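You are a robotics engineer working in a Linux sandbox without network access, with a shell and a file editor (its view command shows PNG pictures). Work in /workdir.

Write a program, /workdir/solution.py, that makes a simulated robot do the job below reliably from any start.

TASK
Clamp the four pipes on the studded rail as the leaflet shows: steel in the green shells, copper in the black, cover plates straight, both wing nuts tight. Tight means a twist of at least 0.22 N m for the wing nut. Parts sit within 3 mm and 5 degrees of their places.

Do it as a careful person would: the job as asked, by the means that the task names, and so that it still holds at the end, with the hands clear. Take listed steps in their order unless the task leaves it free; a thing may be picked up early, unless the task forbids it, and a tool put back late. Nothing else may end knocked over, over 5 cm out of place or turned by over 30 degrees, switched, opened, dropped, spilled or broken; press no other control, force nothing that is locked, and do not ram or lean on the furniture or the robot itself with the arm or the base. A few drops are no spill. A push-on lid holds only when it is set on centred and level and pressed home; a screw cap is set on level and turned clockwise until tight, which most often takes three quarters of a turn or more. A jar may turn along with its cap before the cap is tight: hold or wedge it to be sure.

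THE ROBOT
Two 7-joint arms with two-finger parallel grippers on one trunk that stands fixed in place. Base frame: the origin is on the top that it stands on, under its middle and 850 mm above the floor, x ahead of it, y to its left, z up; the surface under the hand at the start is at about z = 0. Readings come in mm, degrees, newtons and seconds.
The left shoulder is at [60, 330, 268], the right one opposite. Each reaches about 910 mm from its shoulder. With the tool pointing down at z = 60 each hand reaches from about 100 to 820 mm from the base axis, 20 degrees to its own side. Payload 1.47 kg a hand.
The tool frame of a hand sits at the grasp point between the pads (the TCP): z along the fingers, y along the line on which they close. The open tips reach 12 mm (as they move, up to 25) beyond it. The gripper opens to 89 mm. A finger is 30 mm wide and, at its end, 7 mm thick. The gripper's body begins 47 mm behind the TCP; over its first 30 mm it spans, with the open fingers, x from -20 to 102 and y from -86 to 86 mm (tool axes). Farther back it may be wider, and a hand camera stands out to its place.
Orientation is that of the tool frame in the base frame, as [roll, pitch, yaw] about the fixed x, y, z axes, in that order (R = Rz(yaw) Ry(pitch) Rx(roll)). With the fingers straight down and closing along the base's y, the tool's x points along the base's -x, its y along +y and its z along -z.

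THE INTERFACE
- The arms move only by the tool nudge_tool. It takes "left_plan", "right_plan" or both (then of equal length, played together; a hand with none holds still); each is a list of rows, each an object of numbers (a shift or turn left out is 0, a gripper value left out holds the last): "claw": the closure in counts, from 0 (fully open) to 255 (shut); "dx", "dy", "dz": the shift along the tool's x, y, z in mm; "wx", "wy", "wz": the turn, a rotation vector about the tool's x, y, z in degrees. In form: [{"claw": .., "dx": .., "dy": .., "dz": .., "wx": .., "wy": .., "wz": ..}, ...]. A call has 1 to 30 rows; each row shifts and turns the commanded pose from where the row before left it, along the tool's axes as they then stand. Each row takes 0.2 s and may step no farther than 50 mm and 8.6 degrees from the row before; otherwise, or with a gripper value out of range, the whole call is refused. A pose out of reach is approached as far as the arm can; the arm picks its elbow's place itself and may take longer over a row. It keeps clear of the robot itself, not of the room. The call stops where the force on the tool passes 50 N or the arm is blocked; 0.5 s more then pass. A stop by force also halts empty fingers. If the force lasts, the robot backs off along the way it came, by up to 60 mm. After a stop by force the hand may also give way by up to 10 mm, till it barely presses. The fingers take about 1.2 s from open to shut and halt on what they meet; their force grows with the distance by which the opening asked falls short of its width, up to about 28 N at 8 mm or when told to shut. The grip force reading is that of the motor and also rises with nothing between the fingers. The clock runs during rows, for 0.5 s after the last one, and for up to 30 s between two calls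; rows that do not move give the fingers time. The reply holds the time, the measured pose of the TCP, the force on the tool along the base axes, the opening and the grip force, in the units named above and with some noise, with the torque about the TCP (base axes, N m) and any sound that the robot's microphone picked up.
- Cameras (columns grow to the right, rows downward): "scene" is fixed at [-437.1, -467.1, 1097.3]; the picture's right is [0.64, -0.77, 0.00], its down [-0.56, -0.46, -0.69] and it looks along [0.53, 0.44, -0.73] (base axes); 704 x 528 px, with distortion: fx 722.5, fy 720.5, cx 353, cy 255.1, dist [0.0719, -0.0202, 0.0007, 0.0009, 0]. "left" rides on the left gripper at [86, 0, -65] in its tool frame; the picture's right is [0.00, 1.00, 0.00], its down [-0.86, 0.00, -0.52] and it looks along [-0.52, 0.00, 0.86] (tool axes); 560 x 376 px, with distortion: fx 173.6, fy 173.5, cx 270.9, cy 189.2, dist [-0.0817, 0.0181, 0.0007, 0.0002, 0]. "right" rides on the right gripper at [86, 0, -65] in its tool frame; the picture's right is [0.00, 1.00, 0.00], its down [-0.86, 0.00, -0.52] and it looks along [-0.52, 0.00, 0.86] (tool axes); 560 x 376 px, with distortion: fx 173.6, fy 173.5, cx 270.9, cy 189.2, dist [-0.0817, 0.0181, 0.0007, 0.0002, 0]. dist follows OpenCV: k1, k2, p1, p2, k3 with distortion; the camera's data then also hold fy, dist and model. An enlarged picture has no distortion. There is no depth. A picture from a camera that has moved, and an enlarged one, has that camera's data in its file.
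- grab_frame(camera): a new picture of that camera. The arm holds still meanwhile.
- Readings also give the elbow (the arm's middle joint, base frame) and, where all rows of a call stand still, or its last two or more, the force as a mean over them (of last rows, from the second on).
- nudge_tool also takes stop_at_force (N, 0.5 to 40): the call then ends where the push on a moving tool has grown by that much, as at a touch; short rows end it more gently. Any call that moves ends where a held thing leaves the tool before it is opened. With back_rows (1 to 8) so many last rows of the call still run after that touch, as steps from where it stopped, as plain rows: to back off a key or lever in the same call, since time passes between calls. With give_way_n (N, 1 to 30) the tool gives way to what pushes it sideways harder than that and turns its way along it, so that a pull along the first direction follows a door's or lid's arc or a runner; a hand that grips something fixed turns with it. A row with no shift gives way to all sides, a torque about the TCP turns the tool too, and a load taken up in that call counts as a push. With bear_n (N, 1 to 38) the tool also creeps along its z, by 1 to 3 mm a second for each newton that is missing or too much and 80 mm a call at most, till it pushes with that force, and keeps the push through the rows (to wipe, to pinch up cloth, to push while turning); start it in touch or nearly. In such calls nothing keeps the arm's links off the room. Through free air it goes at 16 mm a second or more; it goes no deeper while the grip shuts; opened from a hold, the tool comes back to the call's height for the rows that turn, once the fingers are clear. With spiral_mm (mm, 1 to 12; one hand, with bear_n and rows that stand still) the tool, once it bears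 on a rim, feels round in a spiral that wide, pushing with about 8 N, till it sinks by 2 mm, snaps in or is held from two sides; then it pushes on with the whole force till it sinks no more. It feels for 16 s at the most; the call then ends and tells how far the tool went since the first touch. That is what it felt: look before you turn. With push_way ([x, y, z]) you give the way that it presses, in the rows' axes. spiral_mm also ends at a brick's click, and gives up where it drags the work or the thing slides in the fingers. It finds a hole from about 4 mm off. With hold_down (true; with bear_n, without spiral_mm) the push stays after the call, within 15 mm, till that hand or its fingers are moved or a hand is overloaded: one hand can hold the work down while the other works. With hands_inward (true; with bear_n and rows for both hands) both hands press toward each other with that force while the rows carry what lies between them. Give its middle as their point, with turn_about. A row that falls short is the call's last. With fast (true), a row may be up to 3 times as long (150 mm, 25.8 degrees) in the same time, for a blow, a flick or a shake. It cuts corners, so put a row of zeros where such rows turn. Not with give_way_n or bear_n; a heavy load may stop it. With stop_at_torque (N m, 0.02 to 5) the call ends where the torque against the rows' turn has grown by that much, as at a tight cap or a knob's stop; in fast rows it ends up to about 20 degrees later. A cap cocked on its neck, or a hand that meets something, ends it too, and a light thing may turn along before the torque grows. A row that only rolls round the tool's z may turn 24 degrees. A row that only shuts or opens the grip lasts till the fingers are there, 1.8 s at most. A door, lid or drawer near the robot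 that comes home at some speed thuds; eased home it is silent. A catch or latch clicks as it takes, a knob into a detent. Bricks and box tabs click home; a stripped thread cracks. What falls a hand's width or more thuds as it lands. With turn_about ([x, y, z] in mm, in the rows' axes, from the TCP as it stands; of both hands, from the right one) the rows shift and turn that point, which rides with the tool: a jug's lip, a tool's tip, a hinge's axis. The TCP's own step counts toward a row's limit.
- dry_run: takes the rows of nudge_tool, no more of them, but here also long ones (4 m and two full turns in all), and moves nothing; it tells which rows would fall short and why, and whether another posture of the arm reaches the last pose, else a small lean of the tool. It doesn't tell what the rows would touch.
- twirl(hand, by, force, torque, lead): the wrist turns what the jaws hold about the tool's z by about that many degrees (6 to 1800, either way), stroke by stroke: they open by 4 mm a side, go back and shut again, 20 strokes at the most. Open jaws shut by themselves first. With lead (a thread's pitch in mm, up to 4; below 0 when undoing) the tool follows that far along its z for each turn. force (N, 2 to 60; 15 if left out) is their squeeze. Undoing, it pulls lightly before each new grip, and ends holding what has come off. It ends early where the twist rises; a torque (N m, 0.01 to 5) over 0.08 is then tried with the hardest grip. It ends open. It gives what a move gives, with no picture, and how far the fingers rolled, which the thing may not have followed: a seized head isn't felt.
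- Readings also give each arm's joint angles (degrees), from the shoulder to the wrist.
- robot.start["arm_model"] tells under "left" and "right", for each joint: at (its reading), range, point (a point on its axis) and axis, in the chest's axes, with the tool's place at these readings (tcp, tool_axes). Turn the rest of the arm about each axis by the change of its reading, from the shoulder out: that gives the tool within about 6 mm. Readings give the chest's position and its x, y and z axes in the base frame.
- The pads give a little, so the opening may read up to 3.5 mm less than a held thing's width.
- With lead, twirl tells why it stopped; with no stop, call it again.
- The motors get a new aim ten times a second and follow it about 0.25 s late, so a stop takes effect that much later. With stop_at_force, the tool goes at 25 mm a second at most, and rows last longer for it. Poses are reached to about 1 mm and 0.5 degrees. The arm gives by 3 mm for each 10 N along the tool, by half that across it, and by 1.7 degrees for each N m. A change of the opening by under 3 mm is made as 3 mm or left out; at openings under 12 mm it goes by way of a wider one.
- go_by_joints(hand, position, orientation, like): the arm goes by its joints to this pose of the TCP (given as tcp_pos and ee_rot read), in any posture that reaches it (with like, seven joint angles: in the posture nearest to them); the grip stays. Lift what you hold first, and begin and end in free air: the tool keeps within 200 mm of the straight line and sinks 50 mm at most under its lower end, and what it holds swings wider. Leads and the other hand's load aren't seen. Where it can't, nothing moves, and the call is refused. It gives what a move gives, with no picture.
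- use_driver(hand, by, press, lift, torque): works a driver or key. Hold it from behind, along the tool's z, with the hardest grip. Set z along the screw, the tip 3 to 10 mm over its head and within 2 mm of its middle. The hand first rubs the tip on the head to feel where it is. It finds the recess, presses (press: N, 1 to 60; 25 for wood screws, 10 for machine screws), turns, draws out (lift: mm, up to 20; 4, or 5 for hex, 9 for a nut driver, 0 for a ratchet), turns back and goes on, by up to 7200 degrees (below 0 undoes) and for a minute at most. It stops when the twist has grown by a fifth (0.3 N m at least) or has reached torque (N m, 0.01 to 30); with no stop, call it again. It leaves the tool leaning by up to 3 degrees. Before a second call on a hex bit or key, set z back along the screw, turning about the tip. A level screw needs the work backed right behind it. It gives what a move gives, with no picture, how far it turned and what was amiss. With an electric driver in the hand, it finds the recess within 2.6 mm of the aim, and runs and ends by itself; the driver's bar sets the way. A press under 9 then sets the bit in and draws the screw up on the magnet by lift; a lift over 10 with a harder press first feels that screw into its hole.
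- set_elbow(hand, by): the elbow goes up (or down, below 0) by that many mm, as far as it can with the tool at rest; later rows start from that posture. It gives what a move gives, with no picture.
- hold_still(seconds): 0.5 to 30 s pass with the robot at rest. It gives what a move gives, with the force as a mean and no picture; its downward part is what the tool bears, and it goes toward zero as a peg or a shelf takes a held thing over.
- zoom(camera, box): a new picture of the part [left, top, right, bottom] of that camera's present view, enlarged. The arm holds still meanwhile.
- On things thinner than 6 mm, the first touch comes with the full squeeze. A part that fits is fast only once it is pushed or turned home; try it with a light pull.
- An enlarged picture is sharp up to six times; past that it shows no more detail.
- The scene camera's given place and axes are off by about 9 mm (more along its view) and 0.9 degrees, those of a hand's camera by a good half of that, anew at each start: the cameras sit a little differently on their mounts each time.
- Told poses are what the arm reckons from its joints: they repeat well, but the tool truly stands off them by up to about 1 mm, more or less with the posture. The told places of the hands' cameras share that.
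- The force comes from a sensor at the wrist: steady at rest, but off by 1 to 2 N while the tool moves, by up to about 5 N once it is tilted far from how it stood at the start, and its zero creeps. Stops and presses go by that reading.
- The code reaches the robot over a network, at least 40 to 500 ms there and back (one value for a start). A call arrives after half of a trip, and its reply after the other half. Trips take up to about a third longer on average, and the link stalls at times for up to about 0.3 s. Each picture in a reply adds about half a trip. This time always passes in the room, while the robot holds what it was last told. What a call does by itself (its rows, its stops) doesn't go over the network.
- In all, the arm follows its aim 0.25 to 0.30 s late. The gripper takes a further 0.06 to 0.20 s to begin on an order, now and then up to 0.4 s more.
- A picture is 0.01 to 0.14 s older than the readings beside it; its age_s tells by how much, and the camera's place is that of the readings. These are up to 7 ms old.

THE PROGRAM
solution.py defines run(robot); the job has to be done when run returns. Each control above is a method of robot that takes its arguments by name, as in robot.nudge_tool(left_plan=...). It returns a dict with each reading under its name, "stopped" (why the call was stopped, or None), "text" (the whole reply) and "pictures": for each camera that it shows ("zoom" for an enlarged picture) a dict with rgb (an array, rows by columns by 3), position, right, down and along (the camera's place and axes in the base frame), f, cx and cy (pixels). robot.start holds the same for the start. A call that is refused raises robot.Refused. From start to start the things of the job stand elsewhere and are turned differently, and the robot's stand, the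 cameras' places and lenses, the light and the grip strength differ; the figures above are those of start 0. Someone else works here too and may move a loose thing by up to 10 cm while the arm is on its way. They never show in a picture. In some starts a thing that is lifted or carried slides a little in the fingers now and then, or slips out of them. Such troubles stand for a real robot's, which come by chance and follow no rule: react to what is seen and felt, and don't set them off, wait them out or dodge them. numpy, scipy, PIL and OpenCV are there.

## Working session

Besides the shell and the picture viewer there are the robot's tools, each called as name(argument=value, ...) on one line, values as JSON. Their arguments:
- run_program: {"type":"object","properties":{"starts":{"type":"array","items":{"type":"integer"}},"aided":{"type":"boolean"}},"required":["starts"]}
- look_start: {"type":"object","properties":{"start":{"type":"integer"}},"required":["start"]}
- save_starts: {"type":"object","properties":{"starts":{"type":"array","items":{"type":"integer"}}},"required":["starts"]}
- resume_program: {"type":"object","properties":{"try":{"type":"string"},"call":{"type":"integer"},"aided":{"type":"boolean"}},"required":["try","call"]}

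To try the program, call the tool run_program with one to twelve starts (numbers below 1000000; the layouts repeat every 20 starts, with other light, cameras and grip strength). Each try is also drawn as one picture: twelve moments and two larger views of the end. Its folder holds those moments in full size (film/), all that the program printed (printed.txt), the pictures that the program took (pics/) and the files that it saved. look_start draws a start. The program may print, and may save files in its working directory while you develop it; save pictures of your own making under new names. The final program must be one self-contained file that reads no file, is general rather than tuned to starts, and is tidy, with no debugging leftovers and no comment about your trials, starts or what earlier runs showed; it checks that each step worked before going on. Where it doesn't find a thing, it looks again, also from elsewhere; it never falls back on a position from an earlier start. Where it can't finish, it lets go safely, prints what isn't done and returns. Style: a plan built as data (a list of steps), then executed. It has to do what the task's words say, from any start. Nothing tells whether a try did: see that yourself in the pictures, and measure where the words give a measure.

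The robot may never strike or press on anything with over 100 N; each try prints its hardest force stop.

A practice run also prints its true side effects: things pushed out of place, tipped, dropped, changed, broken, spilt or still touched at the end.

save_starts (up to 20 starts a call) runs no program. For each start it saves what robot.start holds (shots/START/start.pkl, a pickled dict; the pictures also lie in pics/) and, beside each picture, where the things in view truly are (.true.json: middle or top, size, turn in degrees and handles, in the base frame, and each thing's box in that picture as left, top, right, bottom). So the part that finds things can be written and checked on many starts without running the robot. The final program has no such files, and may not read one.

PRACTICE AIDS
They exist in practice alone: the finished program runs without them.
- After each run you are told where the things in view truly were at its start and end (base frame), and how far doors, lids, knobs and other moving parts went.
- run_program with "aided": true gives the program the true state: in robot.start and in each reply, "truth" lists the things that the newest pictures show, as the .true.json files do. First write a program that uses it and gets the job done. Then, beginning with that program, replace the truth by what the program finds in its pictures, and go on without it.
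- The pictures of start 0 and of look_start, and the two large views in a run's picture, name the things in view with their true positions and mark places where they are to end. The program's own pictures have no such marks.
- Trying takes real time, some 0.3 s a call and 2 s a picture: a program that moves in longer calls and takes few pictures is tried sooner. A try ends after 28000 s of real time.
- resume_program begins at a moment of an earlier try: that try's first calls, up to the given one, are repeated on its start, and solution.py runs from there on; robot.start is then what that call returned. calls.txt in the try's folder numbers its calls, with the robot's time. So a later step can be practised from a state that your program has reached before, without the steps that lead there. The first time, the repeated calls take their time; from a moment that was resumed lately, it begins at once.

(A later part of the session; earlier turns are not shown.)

```bash
cd /workdir && cat src/a_head.py src/b_arm.py src/c_shapes.py
```

```text
"""Clamps four pipes on the studded rail, in the order of the leaflet.

The hand cameras find every part by fitting its shape to the picture. Each grip and
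each path is checked against a model of the bench before the arm moves, and each
placed part is measured before the next one is fetched. The job itself is PLAN, at
the end of the file. Lengths are in mm, angles in degrees, poses 4 x 4 matrices.
"""
import contextlib
import heapq
import itertools
from dataclasses import dataclass, field

import cv2
import numpy as np
from scipy.spatial.transform import Rotation


class Trouble(Exception):
    """A step did not go as it should."""


class Misfit(Trouble):
    """A part does not go on where the rail was last found."""


class Refusal(Trouble):
    """The robot declined a call, and nothing moved."""


# ---------------------------------------------------------------- poses

def shift(x=0.0, y=0.0, z=0.0):
    pose = np.eye(4)
    pose[:3, 3] = x, y, z
    return pose


def twist(six):
    """The pose given by a shift and a rotation vector."""
    pose = shift(*six[:3])
    pose[:3, :3] = cv2.Rodrigues(np.radians(np.array(six[3:], float)))[0]
    return pose


def turn(x=0.0, y=0.0, z=0.0):
    return twist([0, 0, 0, x, y, z])


def untwist(pose):
    return np.r_[pose[:3, 3], Rotation.from_matrix(pose[:3, :3]).as_rotvec(degrees=True)]


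def inverse(pose):
    back = np.eye(4)
    back[:3, :3] = pose[:3, :3].T
    back[:3, 3] = -pose[:3, 3] @ pose[:3, :3]
    return back


def apply(pose, points):
    """Points carried by a pose, or by each of a stack of poses."""
    moved = np.asarray(points, float) @ np.swapaxes(pose[..., :3, :3], -1, -2)
    return moved + (pose[..., None, :3, 3] if pose.ndim > 2 else pose[:3, 3])


def apart(a, b):
    """The distance and the angle between two poses."""
    six = untwist(inverse(a) @ b)
    return np.linalg.norm(six[:3]), np.linalg.norm(six[3:])


def angle(a, b):
    return np.degrees(np.arccos(np.clip(np.dot(unit(a), unit(b)), -1, 1)))


def unit(vectors):
    vectors = np.asarray(vectors, float)
    return vectors / (np.linalg.norm(vectors, axis=-1, keepdims=True) + 1e-12)


def aligning(a, b):
    """The smallest turn that takes direction a to direction b."""
    return turn(*unit(np.cross(a, b)) * angle(a, b))


UP = np.array([0.0, 0.0, 1.0])
DOWN = turn(y=180)      # the tool pointing down, its camera toward -x


# ---------------------------------------------------------------- room and robot as solids

def box(low, high, frame=np.eye(4)):
    """A solid as its middle's pose and its half sizes."""
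    low, high = np.array(low, float), np.array(high, float)
    return frame @ shift(*(low + high) / 2), np.abs(high - low) / 2


def moved(frame, boxes):
    return [(frame @ pose, half) for pose, half in boxes]


def distance_to_boxes(points, boxes):
    """Each point's distance from the nearest box, below 0 inside one."""
    flat = points.reshape(-1, 3).astype(np.float32)
    nearest = np.full(len(flat), 1e3, np.float32)
    for pose, half in boxes:
        back = inverse(pose).astype(np.float32)
        over = np.abs(back[:3, :3] @ flat.T + back[:3, 3:]) - half.astype(np.float32)[:, None]
        outside = np.sqrt((np.maximum(over, 0) ** 2).sum(0))
        nearest = np.minimum(nearest, outside + np.minimum(over.max(0), 0))
    return nearest.reshape(points.shape[:-1])


def distance_between_balls(a, a_radius, b, b_radius):
    """The least gap between two sets of balls, for each of a stack of postures."""
    square = (a ** 2).sum(-1)[..., :, None] + (b ** 2).sum(-1)[..., None, :] - 2 * a @ np.swapaxes(b, -1, -2)
    return (np.sqrt(np.maximum(square, 0)) - a_radius[:, None] - b_radius).min((-1, -2))


def finger_reach(gap):
    """How far the finger tips stand beyond the tool point at this opening."""
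    return np.sqrt(55.0 ** 2 - (gap / 2 - 9) ** 2) - 30.0


def gripper_balls(gap):
    """The gripper as balls (x, y, z, radius) in the tool frame; all but the fingers have a margin."""
    y, z = gap / 2, finger_reach(gap)
    side = [(x, y + 3.3, z - back, 3.4) for x in np.linspace(-12.6, 12.6, 5) for back in (3.4, 10, 18, 27, 36)]
    side += [(x, y + out, z, 0) for x in (-15.5, 15.5) for out in (0, 6.6)]
    side += [(0, y + 7.5, z - 14, 6.5), (0, y + 9, z - 25, 7), (0, y + 12, z - 35, 9),
             (9, y + 11, z - 46, 12), (-9, y + 11, z - 46, 12), (0, y + 19, z - 52, 13),
             (0, y + 26, z - 63, 19.5), (0, y / 2 + 37, z / 2 - 77, 19),
             (0, 14, -69, 23), (0, 30, -69, 23), (0, 22, -92, 32), (0, 12, -118, 40)]
    side += [(84, 6, -78, 14), (96, 6, -79, 15), (91, 6, -89, 14), (-44, 7, -89, 18), (-44, 7, -108, 18), (0, 42, -162, 14)]
    middle = [(0, 0, -69, 23), (0, 0, -150, 45), (70, 0, -95, 12), (55, 0, -106, 12), (40, 0, -117, 12)]
    return np.array(side + [(x, -y, z, r) for x, y, z, r in side] + middle)


# The right arm, stretched upward, as (link, x, y, z, radius) from its shoulder; the left is its mirror image.
ARM_BALLS = np.array([
    (0, 0, 0, -262, 62), (0, 0, 0, -200, 48), (0, 0, 0, -160, 48), (0, 0, 0, -120, 48), (1, 0, 0, -70, 50),
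    (1, 0, 0, 0, 54), (1, 0, 40, 0, 50), (2, 0, 90, 0, 50), (2, 0, 95, 60, 48), (2, 0, 55, 120, 48),
    (2, 0, 0, 170, 48), (3, 0, 0, 240, 50), (3, 52, -20, 293, 50), (4, 52, -85, 293, 46), (4, 15, -85, 340, 44),
    (4, -25, -20, 385, 48), (4, -25, 0, 440, 44), (5, -25, 0, 490, 42), (5, -25, -35, 550, 42),
    (5, -25, -72, 600, 40), (5, -25, -72, 635, 40), (6, -25, -10, 635, 42), (6, -101, 0, 605, 42),
    (6, -101, 0, 650, 42), (6, -101, 0, 700, 42)], float)
MAST_BALLS = np.array([(-10 - 0.33 * h, 0, 120 + h, 32 + 0.02 * h) for h in range(0, 560, 35)]
                      + [(-140, y, 790, 90) for y in (-50, 50)] + [(0, 0, 35, 58)], float)
ROBOT_FEET = [box((-110, -32, 92), (75, 32, 120)),
              *[box((-r, -r, 0), (r, r, top), shift(x, y) @ turn(z=yaw))
                for x, y, r, top in ((0, 0, 42, 90), (60, 330, 47, 12), (60, -330, 47, 12)) for yaw in (0, 30, 60)]]


class Chain:
    """An arm's kinematics, for many postures at once."""

    def __init__(self, model, chest, mirrored):
        self.limits = np.array(model['range']) - [(0, 0), (0, 0), (0, 0), (-30, 2), (0, 0), (0, 0), (-6, 6)]
        self.points, self.axes = apply(chest, model['point']), unit(model['axis']) @ chest[:3, :3].T
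        tool = shift(*model['tcp'])
        tool[:3, :3] = Rotation.from_matrix(np.transpose(model['tool_axes'])).as_matrix()
        upright = self.links(-np.array([model['at']]))[0]
        self.points = np.array([apply(link, point) for link, point in zip(upright, self.points)])
        self.axes = np.array([link[:3, :3] @ axis for link, axis in zip(upright, self.axes)])
        self.tool_at_zero = upright[7] @ chest @ tool
        self.ball_link, self.ball_radius = ARM_BALLS[:, 0].astype(int), ARM_BALLS[:, 4]
        self.ball_centre = self.points[0] + ARM_BALLS[:, 1:4] * (1, -1 if mirrored else 1, 1)

    def links(self, joints):
        poses = np.tile(np.eye(4), (len(joints), 8, 1, 1))
        for i, (axis, point) in enumerate(zip(self.axes, self.points)):
            cross, angles = np.cross(np.eye(3), axis), np.radians(joints[:, i])[:, None, None]
            step = poses[:, i + 1]
            step[:, :3, :3] += np.sin(angles) * cross + (1 - np.cos(angles)) * (cross @ cross)
            step[:, :3, 3] = point - step[:, :3, :3] @ point
            poses[:, i + 1] = poses[:, i] @ step
        return poses

    def tool(self, joints):
        return self.links(np.array([joints], float))[0, 7] @ self.tool_at_zero

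    def balls(self, joints):
        """The arm's ball centres and the tool's poses."""
        links = self.links(joints)
        own = links[:, self.ball_link]
        return (own[..., :3, :3] @ self.ball_centre[..., None])[..., 0] + own[..., :3, 3], links[:, 7] @ self.tool_at_zero

    def solve(self, goal, seeds, rounds=30):
        """From each seed, the nearby posture that puts the tool at the goal, and whether there is one."""
        joints = np.array(seeds, float)
        for _ in range(rounds):
            links = self.links(joints)
            tool = links[:, 7] @ self.tool_at_zero
            spin = Rotation.from_matrix(goal[:3, :3] @ np.swapaxes(tool[:, :3, :3], 1, 2)).as_rotvec()
            error = np.c_[(goal[:3, 3] - tool[:, :3, 3]) / 300, spin]
            size = np.linalg.norm(error, axis=1)
            if size.max() < 1e-4:
                break
            axes = (links[:, :7, :3, :3] @ self.axes[..., None])[..., 0]
            points = (links[:, :7, :3, :3] @ self.points[..., None])[..., 0] + links[:, :7, :3, 3]
            slopes = np.concatenate([np.cross(axes, tool[:, None, :3, 3] - points) / 300, axes], 2)
            damped = np.swapaxes(slopes, 1, 2) @ slopes + (1e-5 + 0.05 * size ** 2)[:, None, None] * np.eye(6)
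            joints += np.degrees(slopes @ np.linalg.solve(damped, error[..., None]))[..., 0]
        middle = self.limits.mean(1)
        return (joints - middle + 180) % 360 - 180 + middle, size < 1e-3

    def slack(self, joints):
        """How far the joint nearest to its end is from it."""
        return np.minimum(joints - self.limits[:, 0], self.limits[:, 1] - joints).min(-1)



# ---------------------------------------------------------------- shapes

def arc(x, y, radius, first=0, last=360, count=25):
    angles = np.radians(np.linspace(first, last, count))[:count - (last - first == 360)]
    return list(np.c_[x + radius * np.cos(angles), y + radius * np.sin(angles)])


def rectangle(x0, y0, x1, y1):
    return [(x0, y0), (x1, y0), (x1, y1), (x0, y1)]


class Prism:
    """An outline drawn out along its frame's z, from low to high."""
    CELL = 0.25

    def __init__(self, outline, low, high, frame=np.eye(4)):
        outline = np.array(outline, float)
        if cv2.contourArea(outline.astype(np.float32), True) < 0:
            outline = outline[::-1]
        self.outline, self.low, self.high, self.frame = outline, low, high, frame
        self.rings = [apply(frame, np.c_[outline, np.full(len(outline), z)]) for z in (low, high)]
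        self.origin = outline.min(0) - 1
        self.mask = np.zeros(((np.ptp(outline, axis=0) + 2) / self.CELL).astype(int)[::-1], np.uint8)
        cv2.fillPoly(self.mask, [np.round((outline - self.origin) / self.CELL).astype(np.int32)], 1)

    def holds(self, points):
        local = apply(inverse(self.frame), points.reshape(-1, 3))
        cell = np.clip((local[:, :2] - self.origin) / self.CELL + 0.5, 0, np.array(self.mask.shape[::-1]) - 1).astype(int)
        within = (self.mask[cell[:, 1], cell[:, 0]] > 0) & (local[:, 2] > self.low) & (local[:, 2] < self.high)
        return within.reshape(points.shape[:-1])

    def edges(self):
        """Each edge as its ends, the normals of the two faces that meet there, and whether it is sharp."""
        (lower, upper), axis = self.rings, self.frame[:3, 2]
        sides = unit(np.cross(np.roll(lower, -1, 0) - lower, axis))
        for i, side in enumerate(sides):
            following = (i + 1) % len(sides)
            yield lower[i], lower[following], side, -axis, True
            yield upper[i], upper[following], side, axis, True
            yield lower[i], upper[i], side, sides[i - 1], angle(side, sides[i - 1]) > 50


class Shape:
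    """Prisms put together, and further edges on them."""

    def __init__(self, prisms, edges=(), spacing=1.5):
        self.prisms, self.spacing = prisms, spacing
        samples = []
        for a, b, first, second, sharp in [edge for prism in prisms for edge in prism.edges()] + list(edges):
            count = max(1, round(np.linalg.norm(b - a) / spacing))
            samples += [np.r_[a + (b - a) * (i + 0.5) / count, unit(b - a), first, second, sharp] for i in range(count)]
        samples = np.array(samples, float)
        samples = samples[~self.holds(samples[:, :3] + 0.5 * unit(samples[:, 6:9] + samples[:, 9:12]))]
        self.points, self.ways, self.first, self.second = np.split(samples[:, :12], 4, 1)
        self.sharp = samples[:, 12] > 0
        self.corners = np.vstack([ring for prism in prisms for ring in prism.rings] or [self.points])
        self.half = np.abs(self.corners).max(0)

    def holds(self, points):
        return np.any([np.zeros(points.shape[:-1], bool)] + [prism.holds(points) for prism in self.prisms], 0)


def mark(outline, z, facing, closed=True):
    """The edges of an outline on a level face that looks up (1) or down (-1)."""
    line = np.array([(x, y, z) for x, y in outline + outline[:closed]], float)
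    return [(a, b, facing * UP, facing * UP, True) for a, b in zip(line, line[1:])]


def bore(radius, half_depth, middle=0.0):
    """The two mouths of a hole along z."""
    return [edge for side in (1, -1) for edge in mark(arc(0, 0, radius, count=17), middle + side * half_depth, side)]


UPRIGHT = turn(x=90)    # the frame of an outline in x and z


def shell_shape(length, height, groove_x, groove_radius):
    top = height / 2
    rim = np.degrees(np.arcsin(0.5 / groove_radius))
    grooves = [p for x in (groove_x, -groove_x) for p in arc(x, top + 0.5, groove_radius, -rim, rim - 180, 13)]
    outline = [(-length / 2, top), (-length / 2, -top), (length / 2, -top), (length / 2, top)] + grooves
    return Shape([Prism(outline, -15, 15, UPRIGHT)], bore(5.2, top))


def nut_shape():
    wing = np.array([(7.3, 1.3), (12, 2.6), (19.5, 10.3), (20.4, 12.8), (19.8, 17.5), (18.5, 20), (16, 20.9),
                     (12.2, 20), (11, 18.8), (7.3, 10.5)]) - (0, 10.45)
    return Shape([Prism(arc(0, 0, 8), -10.45, 0.05)] + [Prism(wing * (side, 1), -1.9, 1.9, UPRIGHT) for side in (1, -1)],
                 bore(4.1, 5.25, -5.2), spacing=1.0)


# ---------------------------------------------------------------- parts and the ways to hold them

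@dataclass(eq=False)
class Grip:
    pose: np.ndarray        # the tool in the part's frame
    width: float
    cost: float
    final: bool             # whether the part may be mounted in this grip
    up: np.ndarray = None   # for a grip that suits only one way of lying, the part's upward direction then


def list_grips(shape, axis, width, headings, offsets, depths, final=True, middle=0.0, risk=0.0):
    """The grips that close along one of the shape's axes, without meeting anything wider."""
    closing = np.eye(3)[axis]
    others = np.delete(np.arange(3), axis)
    grid = middle * closing[None]
    for other in others:
        steps = np.arange(-shape.half[other] + 0.25, shape.half[other], 0.5 if shape.half[other] < 25 else 1.0)
        grid = (grid[:, None] + np.outer(steps, np.eye(3)[other])).reshape(-1, 3)
    faces = [grid[shape.holds(grid + side * closing * (width / 2 - 0.3))] for side in (1, -1)]
    wider = grid[shape.holds(grid + closing * (width / 2 + 1)) | shape.holds(grid - closing * (width / 2 + 1))]
    for heading, offset, depth in itertools.product(headings, offsets, depths):
        along = twist([0, 0, 0, *closing * heading])[:3, :3] @ -np.eye(3)[others[1]]
        across = np.cross(closing, along)
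        under = [face[np.abs(face @ across - offset) < 15] for face in faces]
        if min(map(len, under)) == 0:
            continue
        tip = max((face @ along).min() for face in under) + depth
        held = min((face[face @ along < tip] for face in under), key=len)
        if ((np.abs(wider @ across - offset) < 17) & (wider @ along < tip + 1)).any() or tip - (grid @ along).min() > 55:
            continue
        bite = np.minimum(tip - held @ along, 16 - np.abs(held @ across - offset))
        cost = 8 / min(bite.max(), 7.5) + 4 / (np.ptp(held @ across) + 4) + np.linalg.norm(held.mean(0)) / 20 + abs(offset) / 20
        for side in (1, -1):
            pose = shift(*middle * closing + offset * across + (tip - finger_reach(width)) * along)
            pose[:3, :3] = np.transpose([side * across, side * closing, along])
            yield Grip(pose, width, cost + risk + 0.4 * (width > 50) + (width > 75), final)


@dataclass(eq=False)
class Kind:
    name: str
    colour: str
    shape: Shape
    grips: list
    rests: list             # the turns in which it can lie
    twins: list             # the turns that leave it as it was
    count: int = 2
    homes: tuple = ()       # where the board has places for it
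    cap_tint: tuple = ()    # for a pipe, the weights of red, green and blue that bring out its caps
    solids: list = None
    grain: float = 2.0      # the mesh of the coarse search
    trials: int = 5         # how many of its best matches are fitted closely
    least: float = 0.3      # the least quality of a true fit

    def __post_init__(self):
        half = self.shape.half
        self.yaw_step = 180 / np.ceil(0.9 * half[0] / self.grain)
        self.solids = self.solids or [box(-half, half)]
        radius = max(half.min(), 6.0)
        spans = np.maximum(half - radius, 0)
        places = [np.linspace(-span, span, int(np.ceil(1.5 * span / radius)) + 1) for span in spans]
        self.balls = np.array([(*centre, radius * 1.2) for centre in itertools.product(*places)])


ALL_ROUND, HALF_TURN = range(0, 360, 15), [np.eye(4), turn(z=180)]


def shell_kind(colour, *sizes):
    shape = shell_shape(*sizes)
    grips = [grip for axis in range(3) for grip in list_grips(
        shape, axis, 2 * shape.half[axis], ALL_ROUND, (0, 10, -10, 22, -22), (5.2, 6.6, 9, 12, 17))]
    return Kind(colour + ' shell', colour, shape, grips, [np.eye(4), turn(x=180), turn(x=90), turn(y=90)], HALF_TURN, 4)


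def pipe_kind(metal, diameter, slots, cap_tint):
    radius = diameter / 2
    shape = Shape([Prism(arc(0, 0, radius), -110, 110, turn(y=90))], spacing=2.5)
    grips = list(list_grips(shape, 1, diameter, (0, 15, -15, 30, -30), (0, 15, -15, 30, -30), (8, 10)))
    half = np.array([110, radius * 0.95, radius * 0.35])
    return Kind(metal + ' pipe', metal, shape, grips, [np.eye(4)], HALF_TURN, homes=[(55, y, 20 + radius) for y in slots],
                cap_tint=cap_tint, solids=[box(-half, half, turn(x=roll)) for roll in range(0, 180, 45)], least=0.25)


def plate_kind():
    shape = Shape([Prism(rectangle(-33, -15, 33, 15), -2.5, 2.5)], bore(4.5, 2.5))
    headings = [face + lean for face in (0, 180) for lean in (0, 10, -10, 20, -20)]
    grips = [grip for axis in (0, 1) for grip in list_grips(shape, axis, 2 * shape.half[axis], headings, (0, 10, -10), (3.7, 4.6))]
    return Kind('cover plate', 'steel', shape, grips, [np.eye(4)], HALF_TURN + [turn(x=180), turn(y=180)],
                homes=[(155, -265, 23), (155, -330, 23)], least=0.4)


def wing_end_grips(shape):
    """Grips on the ends of a lying nut's wings, so deep that they also catch a wing that has sunk to the ground."""
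    leans = (0, 23, 0.0), (0, 15, 0.2), (0, 7, 0.4), (15, 6, 1.0), (30, 2, 1.0), (45, 0, 1.0), (60, -2, 1.3)
    for tilt, twin, side, camera, (lean, beyond, cost) in itertools.product((90, 120), HALF_TURN, (0, 180), (90, -90), leans):
        nut = turn(x=tilt) @ twin
        ground = shift(0, apply(nut, (0, 0, 4))[1], apply(nut, shape.corners)[:, 2].min() + 0.7)
        corner = turn(z=side) @ shift(y=beyond) @ turn(x=-lean) @ shift(0, -15.5, finger_reach(40.8))
        yield Grip(inverse(nut) @ ground @ corner @ turn(z=camera) @ DOWN, 40.8, cost, False, nut[2, :3])


def nut_kind():
    shape = nut_shape()
    grips = [*list_grips(shape, 1, 3.8, (0,), (0,), (9,)), *wing_end_grips(shape),
             *list_grips(shape, 1, 3.8, range(-60, 61, 15), (0, 10, -10), (6, 9), final=False),
             *list_grips(shape, 0, 40.8, ALL_ROUND, (0, 7, -7, 10, -10, 13, -13), (4.5, 6, 7.5), final=False, risk=3),
             *list_grips(shape, 2, 10.5, ALL_ROUND, (0, 8, -8, 12, -12), (3, 4.6), final=False, middle=-5.2),
             *list_grips(shape, 2, 20.9, ALL_ROUND, (0, 6, -6), (6, 8, 12), final=False, risk=4)]
    rests = [np.eye(4), turn(x=120)] + [turn(y=roll) @ turn(x=90) for roll in (0, 17, -17)]
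    return Kind('wing nut', 'brass', shape, grips, rests, HALF_TURN, grain=1.2, trials=8,
                solids=[box((-8, -8, -10.5), (8, 8, 0)), box((-20.4, -2, -7), (20.4, 2, 10.5))])


GREEN, BLACK = shell_kind('green', 82, 18, 24, 12.7), shell_kind('black', 68, 14.5, 20, 9.2)
STEEL, COPPER = pipe_kind('steel', 25, (245, 301), (1.5, 0.5, -2)), pipe_kind('copper', 18, (354, 404), (2, -4, 2))
PLATE, NUT = plate_kind(), nut_kind()


@dataclass(eq=False)
class Part:
    kind: Kind
    pose: np.ndarray
    placed: bool = False
    shunned: list = field(default_factory=list)     # the grips that have failed on it

    def solids(self):
        return moved(self.pose, self.kind.solids)


# ---------------------------------------------------------------- the fixture, seen from the middle of the rail's foot

STUD_Y, STUD_TIP, BOARD_TOP, SEAT = 62.5, 196.0, 12.0, 116.0
TABLE = box((-1000, -2000, -100), (2000, 2000, 0))
BOARD = box((-105, -425, 0), (285, 417, BOARD_TOP))
BOARD_SHAPE = Shape([Prism(rectangle(-105, -425, 285, 417), 0, BOARD_TOP)], spacing=6)
BLOCKS = [box((130, y - 12, 0), (180, y + 12, 21)) for y in (-265, -330)]
SUPPORTS = [BOARD, *BLOCKS, box((-27, 232, 0), (137, 414, 20))]
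SPOTS = [(x, y, BOARD_TOP) for x, y in ((190, -340), (-20, -330), (-30, -150), (-110, 20), (72, 0), (55, 325), (-130, 200), (70, -500))]


def rail_shape():
    """The rail's top, with its middle at the height of the seats."""
    studs = [Prism(arc(0, y, 4), 0, STUD_TIP - SEAT) for y in (-STUD_Y, STUD_Y)]
    plates = [Prism(rectangle(-42, y - 20, 42, y + 20), -3, 0) for y in (-STUD_Y, STUD_Y)]
    marks = mark(arc(0, 0, 9.5), -3, 1)
    for side in (1, -1):
        marks += mark([(-7, 40 * side), (-7, 27 * side), (7, 27 * side), (7, 40 * side)], -3, 1, closed=False)
        marks += mark([(-40, 100 * side), (40, 100 * side)], -3, 1, closed=False)
    return Shape(studs + plates, marks)


def finger_shape(gap):
    """The outer edges of the fingers' ends as the hand's camera sees them, in the tool's frame."""
    x, y, z = np.eye(3)
    edges = [((16, 6.63, -5), (16, 6.63, -28), x, y), ((16, 2.5, -3.35), (16, 6, -3.35), x, z),
             ((10, 0.4, -1.15), (-10, 0.4, -1.15), -y, z), ((-16.15, 0.4, -5), (-16.15, 0.4, -23), -y, -x),
             ((5.1, 13.5, -11), (5.1, 13.5, -28), x, y), ((5.1, 9.5, -9.5), (5.1, 12.5, -9.5), x, z)]
    tip = np.array([0.75, gap / 2, finger_reach(gap)])
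    return Shape([], [((tip + a) * side, (tip + b) * side, first * side, second * side, False)
                      for a, b, first, second in edges for side in ((1, 1, 1), (1, -1, 1))], spacing=0.6)


RAIL = rail_shape()
RAIL_SOLIDS = [box((-50, -100, 0), (50, 100, SEAT)), *[box((-4, y - 4, SEAT), (4, y + 4, STUD_TIP)) for y in (-STUD_Y, STUD_Y)],
               *[box((-30, y - 20, SEAT), (30, y + 20, 121)) for y in (-STUD_Y, STUD_Y)]]
FLAT_FIXTURE = [BOARD, *BLOCKS, *[box((x - 12, 222, 0), (x + 12, 424, 40)) for x in (-15, 125)]]
TALL_FIXTURE = [
    *[box((95, y - 7, 0), (285, y + 7, 66)) for y in (-198, 198)], box((95, -210, 62), (285, 210, 74)),
    box((0, -212, -14), (302, 212, 1), shift(96, 0, 73) @ turn(y=-60)), box((170, -140, 62), (275, 140, 280)),
    box((311, -900, 0), (450, 900, 105)), box((-150, -900, 0), (450, -525, 70)), box((-150, -900, 0), (450, -640, 260)),
    box((-150, 490, 0), (450, 900, 80)), box((50, 540, 0), (450, 900, 260)), box((450, -1500, 0), (600, 1500, 1500))]
UNSEEN = [box((150, -900, 0), (900, 900, 210)), box((440, -900, 0), (900, 900, 335))]      # kept clear of until the board is found
```

```bash
cd /workdir && cat src/d_hand.py src/e1_view.py
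```

```text
# ---------------------------------------------------------------- arms

GAPS, CLAWS = [0, 4, 7.9, 18.8, 30, 37, 54.1, 71.9, 88.8], [255, 245, 230, 200, 170, 150, 100, 50, 0]
WIDE_OPEN = GAPS[-1]
JOINT_WEIGHTS = np.array([1.0, 1.0, 0.8, 0.8, 0.6, 0.6, 0.35])
USUAL_POSTURE = np.array([0.0, -20.0, 0.0, 120.0, 0.0, 80.0, 0.0])
SCATTER = np.random.default_rng(0).normal(0, 1, (32, 7))
PARKED = np.array([56.0, -36.0, -50.0, 98.0, -27.0, 105.0, 0.0])
SELF_MARGIN = 26.0      # nearer to itself than this, the robot swerves or stalls
FIXED_BY_HABIT = np.array([0.2, 0.4, 0.4, 0.2, 0.5, 0.3, 0.0])


def between(a, b, count):
    """Poses on the straight way from a to b, without a itself."""
    six = untwist(inverse(a) @ b)
    return [a @ twist(six * (i + 1) / count) for i in range(count)]


def row(way=(0, 0, 0), spin=(0, 0, 0)):
    return dict(zip(('dx', 'dy', 'dz', 'wx', 'wy', 'wz'), map(float, (*way, *spin))))


class Cell:
    """The robot and what it knows of the bench."""

    def __init__(self, robot):
        self.robot, self.reading = robot, robot.start
        self.random = np.random.default_rng(0)
        self.board, self.rail, self.parts = None, None, []
        self.last_seen = {}     # for a kind, where one of its parts went missing
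        self.eyes = {}          # for a spot on the bench, from where it was last looked at
        self.hands = [Hand(self, side) for side in ('right', 'left')]

    def call(self, control, **arguments):
        try:
            reply = getattr(self.robot, control)(**arguments)
        except self.robot.Refused as refusal:
            raise Refusal(f'{control} was refused: {refusal}') from refusal
        if 'left_tcp_pos' in reply:
            self.reading = reply
        return reply

    def count(self, kind):
        return sum(part.kind is kind for part in self.parts)

    def lose(self, part):
        self.parts.remove(part)
        self.last_seen[part.kind] = np.r_[part.pose[:2, 3], BOARD_TOP]

    def screens(self, without=None):
        """What may hide a part: the tall things on the bench, and the parts that are not carried."""
        if self.board is None:
            return ROBOT_FEET + UNSEEN
        absent = [without] + [hand.load for hand in self.hands]
        return (ROBOT_FEET + moved(self.board, TALL_FIXTURE) + moved(self.rail, RAIL_SOLIDS)
                + [solid for part in self.parts if part not in absent for solid in part.solids()])

    def solids(self, without=None):
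        """All that stands on the bench."""
        return [TABLE] + ([] if self.board is None else moved(self.board, FLAT_FIXTURE)) + self.screens(without)

    def robot_solids(self):
        """The mast and the arms up to their wrists, roughly."""
        balls = [np.c_[hand.chain.balls(hand.joints[None])[0][0], hand.chain.ball_radius][:-5] for hand in self.hands]
        return [(shift(*ball[:3]), np.full(3, 0.85 * ball[3])) for ball in np.vstack([*balls, MAST_BALLS])]

    def ground(self, points):
        """The height of what lies under each point."""
        local = apply(inverse(self.board), points)[..., :2]
        return np.max([(pose[2, 3] + half[2]) * (np.abs(local - pose[:2, 3]) < half[:2] - 2).all(-1) for pose, half in SUPPORTS], 0)


class Hand:
    """An arm with its gripper."""

    def __init__(self, cell, side):
        self.cell, self.side = cell, side
        start = cell.robot.start
        self.chain = Chain(start['arm_model'][side], shift(*start['chest position']), side == 'left')
        self.aim, self.camera = self.pose, CAMERA
        self.bias = np.eye(4)       # how this arm finds the rail, compared with the right one
        self.load, self.load_pose = None, None      # the part in the fingers, and its pose in the tool's frame
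        self.load_origin, self.load_seen = None, None       # where it was taken, and how the camera last showed it held

    def read(self, name):
        return np.array(self.cell.reading[f'{self.side}_{name}'], float)

    @property
    def pose(self):
        pose = shift(*self.read('tcp_pos'))
        pose[:3, :3] = Rotation.from_euler('xyz', self.read('ee_rot'), degrees=True).as_matrix()
        return pose

    @property
    def joints(self):
        return self.read('joint angles')

    @property
    def gap(self):
        return float(self.read('finger_gap'))

    @property
    def other(self):
        return next(hand for hand in self.cell.hands if hand is not self)

    def body(self):
        """The gripper and its load as balls in the tool's frame."""
        balls = gripper_balls(self.gap)
        if self.load:
            carried = self.load.kind.balls
            balls = np.vstack([balls, np.c_[apply(self.load_pose, carried[:, :3]), carried[:, 3]]])
        return balls

    def balls(self, joints, body):
        """The arm and a body on its tool, for each posture, as centres and radii."""
        arm, tools = self.chain.balls(joints)
        return np.concatenate([arm, apply(tools, body[:, :3])], 1), np.r_[self.chain.ball_radius, body[:, 3]]

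    def room(self, joints, body, other_joints=PARKED, without=None):
        """For each posture, how much room the arm has from the bench, and from the mast, the other arm and itself."""
        centres, radii = self.balls(joints, body)
        its_centres, its_radii = self.other.balls(other_joints[None], self.other.body())
        link = np.r_[self.chain.ball_link, np.full(len(body), 7)]
        moving, far, near = link > 1, link > 4, link < 3
        robot = np.min([distance_between_balls(centres, radii, its_centres[0], its_radii),
                        distance_between_balls(centres[:, moving], radii[moving], MAST_BALLS[:, :3], MAST_BALLS[:, 3]),
                        distance_between_balls(centres[:, far], radii[far], centres[:, near], radii[near])], 0)
        bench = (distance_to_boxes(centres[:, moving], self.cell.solids(without)) - radii[moving]).min(1)
        return bench, robot - SELF_MARGIN

    def postures(self, poses, body, margin=0.0, like=PARKED, without=None):
        """Costs and postures at the first pose from which the tool can go on through the others, best first."""
        seeds = np.vstack([like, self.joints, self.joints + 30 * SCATTER[:10], USUAL_POSTURE + 45 * SCATTER])
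        first, able = self.chain.solve(poses[0], seeds)
        first = joints = first[able & (self.chain.slack(first) > 8)]
        worst = np.full(len(first), 50.0)
        for pose in poses:
            if not len(first):
                return []
            following, able = self.chain.solve(pose, joints)
            bench, robot = self.room(following, body, without=without)
            ease = np.minimum(robot - margin / 2, 2 * self.chain.slack(following) - 16)
            able &= (np.abs(following - joints).max(1) < 60) & (ease > 0) & (bench > margin)
            first, joints, worst = first[able], following[able], np.minimum(worst, ease)[able]
        cost = (np.linalg.norm((first - self.joints) * JOINT_WEIGHTS, axis=1) / 2 + 3000 / (worst + 8)
                + np.linalg.norm((first - USUAL_POSTURE) * FIXED_BY_HABIT, axis=1))
        found = []
        for i in np.argsort(cost):
            if all(np.abs(first[i] - joints).max() > 12 for _, joints in found):
                found.append((cost[i], first[i]))
        return found

    def route(self, goal, margin):
        """Postures that lead to the goal along free, straight ways in the joints; None if none is found."""
        body, nodes, known = self.body(), [self.joints, goal], {}
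        ends = np.minimum(np.min(self.room(np.array(nodes), body, self.other.joints), 0) - 1, margin)
        end_points = self.chain.balls(np.array(nodes))[1][:, :3, 3]

        def free(joints):
            away = np.linalg.norm(self.chain.balls(joints)[1][:, None, :3, 3] - end_points, axis=2)
            return np.min(self.room(joints, body, self.other.joints), 0) > np.minimum((ends + 0.15 * away).min(1), margin)

        def way_is_free(i, j):
            if (i, j) not in known:
                count = int(np.abs((nodes[i] - nodes[j]) * JOINT_WEIGHTS).max() / 1.5) + 3
                known[i, j] = known[j, i] = free(np.linspace(nodes[i], nodes[j], count)).all()
            return known[i, j]

        for spread in (None, 0, 50, 80, 120, 200):
            if spread is not None:
                extra = self.way_points(nodes[0], goal, spread)
                nodes += list(extra[free(extra)]) if len(extra) else []
            lengths = np.linalg.norm((np.array(nodes)[:, None] - np.array(nodes)) * JOINT_WEIGHTS, axis=2) + 15
            queue, reached = [(0.0, 0.0, [0])], set()
            while queue:
                _, length, path = heapq.heappop(queue)
                if path[-1] in reached or (len(path) > 1 and not way_is_free(*path[-2:])):
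                    continue
                if path[-1] == 1:
                    return [nodes[i] for i in path]
                reached.add(path[-1])
                for i in set(range(len(nodes))) - reached:
                    total = length + lengths[path[-1], i]
                    heapq.heappush(queue, (total + lengths[i, 1] * (i != 1), total, path + [i]))
        return None

    def way_points(self, start, goal, spread):
        """Postures between two others, with the tool raised, and scattered by so many mm."""
        found, random = [], self.cell.random
        for share, rise in itertools.product((0, 0, 0.33, 0.67, 1, 1), (20, 70, 160, 280)):
            seed = start + share * (goal - start) + random.normal(0, spread / 8, 7)
            joints, able = self.chain.solve(shift(*random.normal(0, spread, 2), rise) @ self.chain.tool(seed), [seed], 10)
            found += list(joints[able & (self.chain.slack(joints) > 8)])
        return np.unique(found, axis=0)

    def travel(self, poses, like=PARKED):
        """Goes through free air to the first pose, in a posture that suits the others too."""
        self.other.park()
        self.go_to([joints for _, joints in self.postures(poses, gripper_balls(self.gap), like=like)[:4]])

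    def park(self):
        if np.abs(self.joints - PARKED).max() > 10:
            self.go_to([PARKED])

    def go_to(self, postures):
        """Takes up the first of these postures to which there is a free way."""
        for margin, joints in itertools.product((18.0, 6.0), postures):
            if way := self.route(joints, margin):
                for start, end in zip(way, way[1:]):
                    self.swing(start, end)
                return
        raise Trouble(f'the {self.side} arm finds no free way')

    def swing(self, start, end):
        """Goes straight in the joints, in stages that keep the tool near its own straight line and that the robot accepts."""
        points, goal = self.chain.balls(np.linspace(start, end, 9))[1][:, :3, 3], self.chain.tool(end)
        bulge = np.linalg.norm(points - np.linspace(points[0], points[-1], 9), axis=1).max()
        if bulge < 120 and points[:, 2].min() > points[[0, -1], 2].min() - 30:
            with contextlib.suppress(Refusal):
                angles = Rotation.from_matrix(goal[:3, :3]).as_euler('xyz', degrees=True)
                return self.arrive(self.move('go_by_joints', hand=self.side, position=goal[:3, 3].tolist(),
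                                             orientation=angles.tolist(), like=end.tolist()), goal)
        if np.abs(end - start).max() < 20:
            return self.glide(goal)
        self.swing(start, (start + end) / 2)
        self.swing((start + end) / 2, end)

    def move(self, control, **arguments):
        """Makes a move, tells why it stopped, if it did, and minds that the load is still held."""
        gap = self.gap
        stopped = self.cell.call(control, **arguments)['stopped']
        self.aim = self.pose
        if part := self.load:
            part.pose = self.pose @ self.load_pose
            if 'left the tool' in str(stopped) or self.gap < max(gap - 6, gap / 2):
                self.load = None
                self.cell.lose(part)
                raise Trouble(f'the {part.kind.name} slipped out of the fingers')
        return stopped

    def arrive(self, stopped, goal):
        distance, degrees = apart(goal, self.pose)
        if stopped or distance > 4 or degrees > 3:
            raise Trouble(f'the {self.side} arm did not get there: {stopped or "it fell short"}')
        self.aim = goal

    def nudge(self, rows, **options):
        return self.move('nudge_tool', **{f'{self.side}_plan': rows}, **options)

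    def rows(self, goal, step):
        distance, degrees = apart(self.aim, goal)
        poses = [self.aim] + between(self.aim, goal, int(np.clip(max(distance / step, degrees / 7), 0, 29)) + 1)
        return [row(*np.split(untwist(inverse(a) @ b), 2)) for a, b in zip(poses, poses[1:])]

    def glide(self, goal, step=25.0):
        """Goes straight to a pose."""
        self.arrive(self.nudge(self.rows(goal, step)), goal)

    def approach(self, goal):
        """Goes straight to a pose that is near to things, ready to stop at a touch."""
        self.arrive(self.nudge(self.rows(goal, 5), stop_at_force=7), goal)

    def retreat(self, goal):
        """Goes straight toward a pose in free air, as far as the arm can."""
        self.nudge(self.rows(goal, 20))

    def feel(self, goal, force=4.0, step=4.0):
        """Goes slowly toward a pose, and tells whether a touch ended the way."""
        touched = bool(self.nudge(self.rows(goal, step), stop_at_force=force))
        if not touched:
            self.aim = goal
        return touched

    def press(self, force, rows, way=-UP, **options):
        """Bears down, or another way, through these rows."""
        return self.nudge(rows, bear_n=force, push_way=(way @ self.aim[:3, :3]).tolist(), **options)

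    def claw(self, closure):
        aim = self.aim
        if not self.nudge([{'claw': closure}]):
            self.aim = aim

    def open(self, gap):
        self.load = None
        if abs(gap - self.gap) > 2:
            self.claw(round(float(np.interp(gap, GAPS, CLAWS))))

    def shut(self):
        self.claw(255)

# ---------------------------------------------------------------- pictures

CAMERA = shift(86, 0, -65) @ turn(y=-31.24) @ turn(z=90)      # the hand camera in the tool's frame, as built
BINS = 8                # the directions into which edges are sorted


def blur(image, sigma):
    return cv2.GaussianBlur(image, (0, 0), sigma)


def sample(image, pixels):
    flat = pixels.reshape(1, -1, 2) if pixels.ndim == 2 else pixels
    values = cv2.remap(image, flat.astype(np.float32), None, cv2.INTER_LINEAR, borderMode=cv2.BORDER_REPLICATE)
    return values[0] if pixels.ndim == 2 else values


class View:
    """An enlarged picture from a hand's camera."""

    def __init__(self, picture, hand):
        self.hand, self.tool, self.gap = hand, hand.pose, hand.gap
        self.rgb, self.focal, self.centre = picture['rgb'], picture['f'], np.array([picture['cx'], picture['cy']])
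        self.size = np.array(self.rgb.shape[1::-1])
        self.smooth = blur(self.rgb.astype(np.float32), 1.0)
        self.tone = np.log(self.smooth + 30)
        self.cache = {}
        self.robot = self.fingers() + hand.cell.robot_solids()

    @property
    def camera(self):
        return self.tool @ self.hand.camera

    def pixels(self, points):
        """Where points of the camera's frame show."""
        return points[..., :2] / np.maximum(points[..., 2:], 1.0) * self.focal + self.centre

    def where(self, points):
        """Where points of the base frame show."""
        return self.pixels(apply(inverse(self.camera), points))

    def shows(self, pixels, border=2):
        return ((pixels > border) & (pixels < self.size - 1 - border)).all(-1)

    def point(self, pixel, height):
        """The point at this height that shows at a pixel."""
        ray = self.camera[:3, :3] @ np.r_[(pixel - self.centre) / self.focal, 1]
        return self.camera[:3, 3] + ray * (height - self.camera[2, 3]) / ray[2]

    def scale(self, point):
        """Pixels for each mm at a point of the base frame."""
        return self.focal / max(apply(inverse(self.camera), point)[2], 1.0)

    def likeness(self, colour):
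        """How much each pixel looks like a colour, from 0 to 1."""
        if colour not in self.cache:
            self.cache[colour] = colour_likeness(self.smooth, colour)
        return self.cache[colour]

    def edges(self):
        """For each direction, how clearly a sharp edge runs across it at each pixel, from 0 to 1."""
        if 'edges' not in self.cache:
            across, down = (cv2.Sobel(self.tone, cv2.CV_32F, *order) / 8 for order in ((1, 0), (0, 1)))
            xx, xy, yy = (blur((a * b).sum(2), 0.7) for a, b in ((across, across), (across, down), (down, down)))
            grain = np.sqrt(np.percentile(xx + yy, 30))
            maps = []
            for heading in np.arange(BINS) * np.pi / BINS:
                c, s = np.cos(heading), np.sin(heading)
                power = np.maximum(xx * c * c + 2 * xy * c * s + yy * s * s, 0).astype(np.float32)
                ridge = np.maximum(np.sqrt(power) - 0.8 * blur(np.sqrt(power), 3.5) - grain, 0)
                maps.append(np.minimum(ridge / 0.025, 1) * (power / (xx + yy + 1e-9)) ** 2)
            self.cache['edges'] = np.array(maps, np.float32)
        return self.cache['edges']

    def fingers(self):
        """The fingers as solids."""
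        y, z = self.gap / 2, finger_reach(self.gap)
        pieces = [((-16.5, y, -40), (16.5, y + 7, z)), ((-7, y, -40), (7, y + 14, z - 8)), ((-20, y - 2, -60), (22, y + 30, z - 36))]
        return [box(np.multiply(low, (1, side, 1)), np.multiply(high, (1, side, 1)), self.tool) for low, high in pieces for side in (1, -1)]


def colour_likeness(rgb, colour):
    red, green, blue = np.moveaxis(rgb, -1, 0) + 8
    light = rgb.mean(-1) + 8
    warmth = (red - blue) / (red + blue)
    if colour == 'green':
        likeness = ((green - np.maximum(red, blue)) / green - 0.06) / 0.12
    elif colour == 'black':
        likeness = np.minimum((0.75 - light / np.percentile(light, 70)) / 0.2, (0.24 - np.abs(warmth)) / 0.08)
        likeness = np.minimum(likeness, 1 - colour_likeness(rgb, 'green'))
    elif colour == 'brass':
        likeness = np.minimum((warmth - 0.1) / 0.1, (green / red - 0.6) / 0.1)
    elif colour == 'copper':
        likeness = np.minimum((warmth - 0.1) / 0.1, (0.75 - green / red) / 0.1)
    elif colour == 'wood':
        likeness = (warmth - 0.15) / 0.15
    else:
        likeness = np.minimum((0.22 - np.abs(warmth)) / 0.1, 1 - colour_likeness(rgb, 'green'))
    return np.clip(likeness, 0, 1).astype(np.float32)


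def hidden_by(solids, eye, points):
    """Which points one of the solids hides from the eye."""
    hidden = np.zeros(len(points), bool)
    for pose, half in solids:
        back = inverse(pose)
        start = apply(back, eye)
        ways = apply(back, points) - start + 1e-9
        first, second = (-half - start) / ways, (half - start) / ways
        enter, leave = np.minimum(first, second).max(1), np.maximum(first, second).min(1)
        hidden |= (enter < leave) & (leave > 0) & (enter < 1 - 1.5 / np.linalg.norm(ways, axis=1))
    return hidden


def in_the_way(views, solids, point, radius):
    """The solids that may hide something within a radius of a point."""
    return [(pose, half) for pose, half in solids
            if any(hidden_by([(pose, half + radius)], view.camera[:3, 3], point[None])[0] for view in views)]


def snap(hand, points, margin):
    """A view that holds these points of the base frame, with a margin round them."""
    lens = hand.cell.robot.start['pictures'][hand.side]
    size = np.array(lens['rgb'].shape[1::-1], float)
    local = apply(inverse(hand.pose @ hand.camera), np.reshape(points, (-1, 3)))
    local = (local[:, None] + margin * np.array([(1, 0, 0), (-1, 0, 0), (0, 1, 0), (0, -1, 0)])).reshape(-1, 3)
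    local[:, :2] = np.clip(local[:, :2] / np.maximum(local[:, 2:], 1), -1.7, 1.7)
    local[:, 2] = 1
    matrix = np.array([[lens['f'], 0, lens['cx']], [0, lens['fy'], lens['cy']], [0, 0, 1]])
    raw = cv2.projectPoints(local, np.zeros(3), np.zeros(3), matrix, np.array(lens['dist'], float))[0][:, 0]
    half = size / 2 * np.clip((np.ptp(raw, axis=0) / size).max(), 1 / 6, 0.9)
    middle = np.clip((raw.min(0) + raw.max(0)) / 2, half, size - half)
    frame = np.round(np.r_[middle - half, middle + half]).astype(int).tolist()
    return View(hand.cell.call('zoom', camera=hand.side, box=frame)['pictures']['zoom'], hand)


def sight_poses(hand, point, distance, slants, unlike, solids):
    """Tool poses from which the camera sees a point freely, with their costs, the nearest first."""
    options = []
    for yaw, bearing, slant in itertools.product(range(0, 360, 30), (0, 45, -45, 90, -90), slants):
        way = apply(turn(z=yaw + bearing) @ turn(y=-slant), UP)
        tool = turn(z=yaw) @ DOWN
        tool[:3, 3] = point + distance * way - apply(tool, hand.camera[:3, 3])
        if unlike is None or angle(way, unlike - point) > 28:
            options.append((sum(apart(hand.pose, tool)) + 3 * (slant - slants[0]) ** 2 / 10 + abs(bearing), tool, way))
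    costs, tools, ways = map(np.array, zip(*options))
    reaches = np.arange(45, distance, 15.0)
    hidden = np.maximum(30 * (1 - reaches / distance) - distance_to_boxes(point + reaches[:, None] * ways[:, None], solids), 0).max(1)
    costs += 30 * hidden
    free = finger_room(solids, tools, [hand.gap]) > 25
    return [(costs[i], tools[i]) for i in np.argsort(costs) if free[i]]


def go_to_see(cell, point, distance, slants, unlike=None, without=None):
    """Takes a camera to a clear sight of a point, from another side than `unlike`; returns its hand, or None."""
    for hand in cell.hands[::-1] if point[1] > 300 else cell.hands:
        for _, tool in sight_poses(hand, point, distance, slants, unlike, cell.solids(without))[:25]:
            if postures := hand.postures([tool], hand.body(), margin=24):
                with contextlib.suppress(Trouble):
                    hand.travel([tool], postures[0][1])
                    return hand
    return None
```

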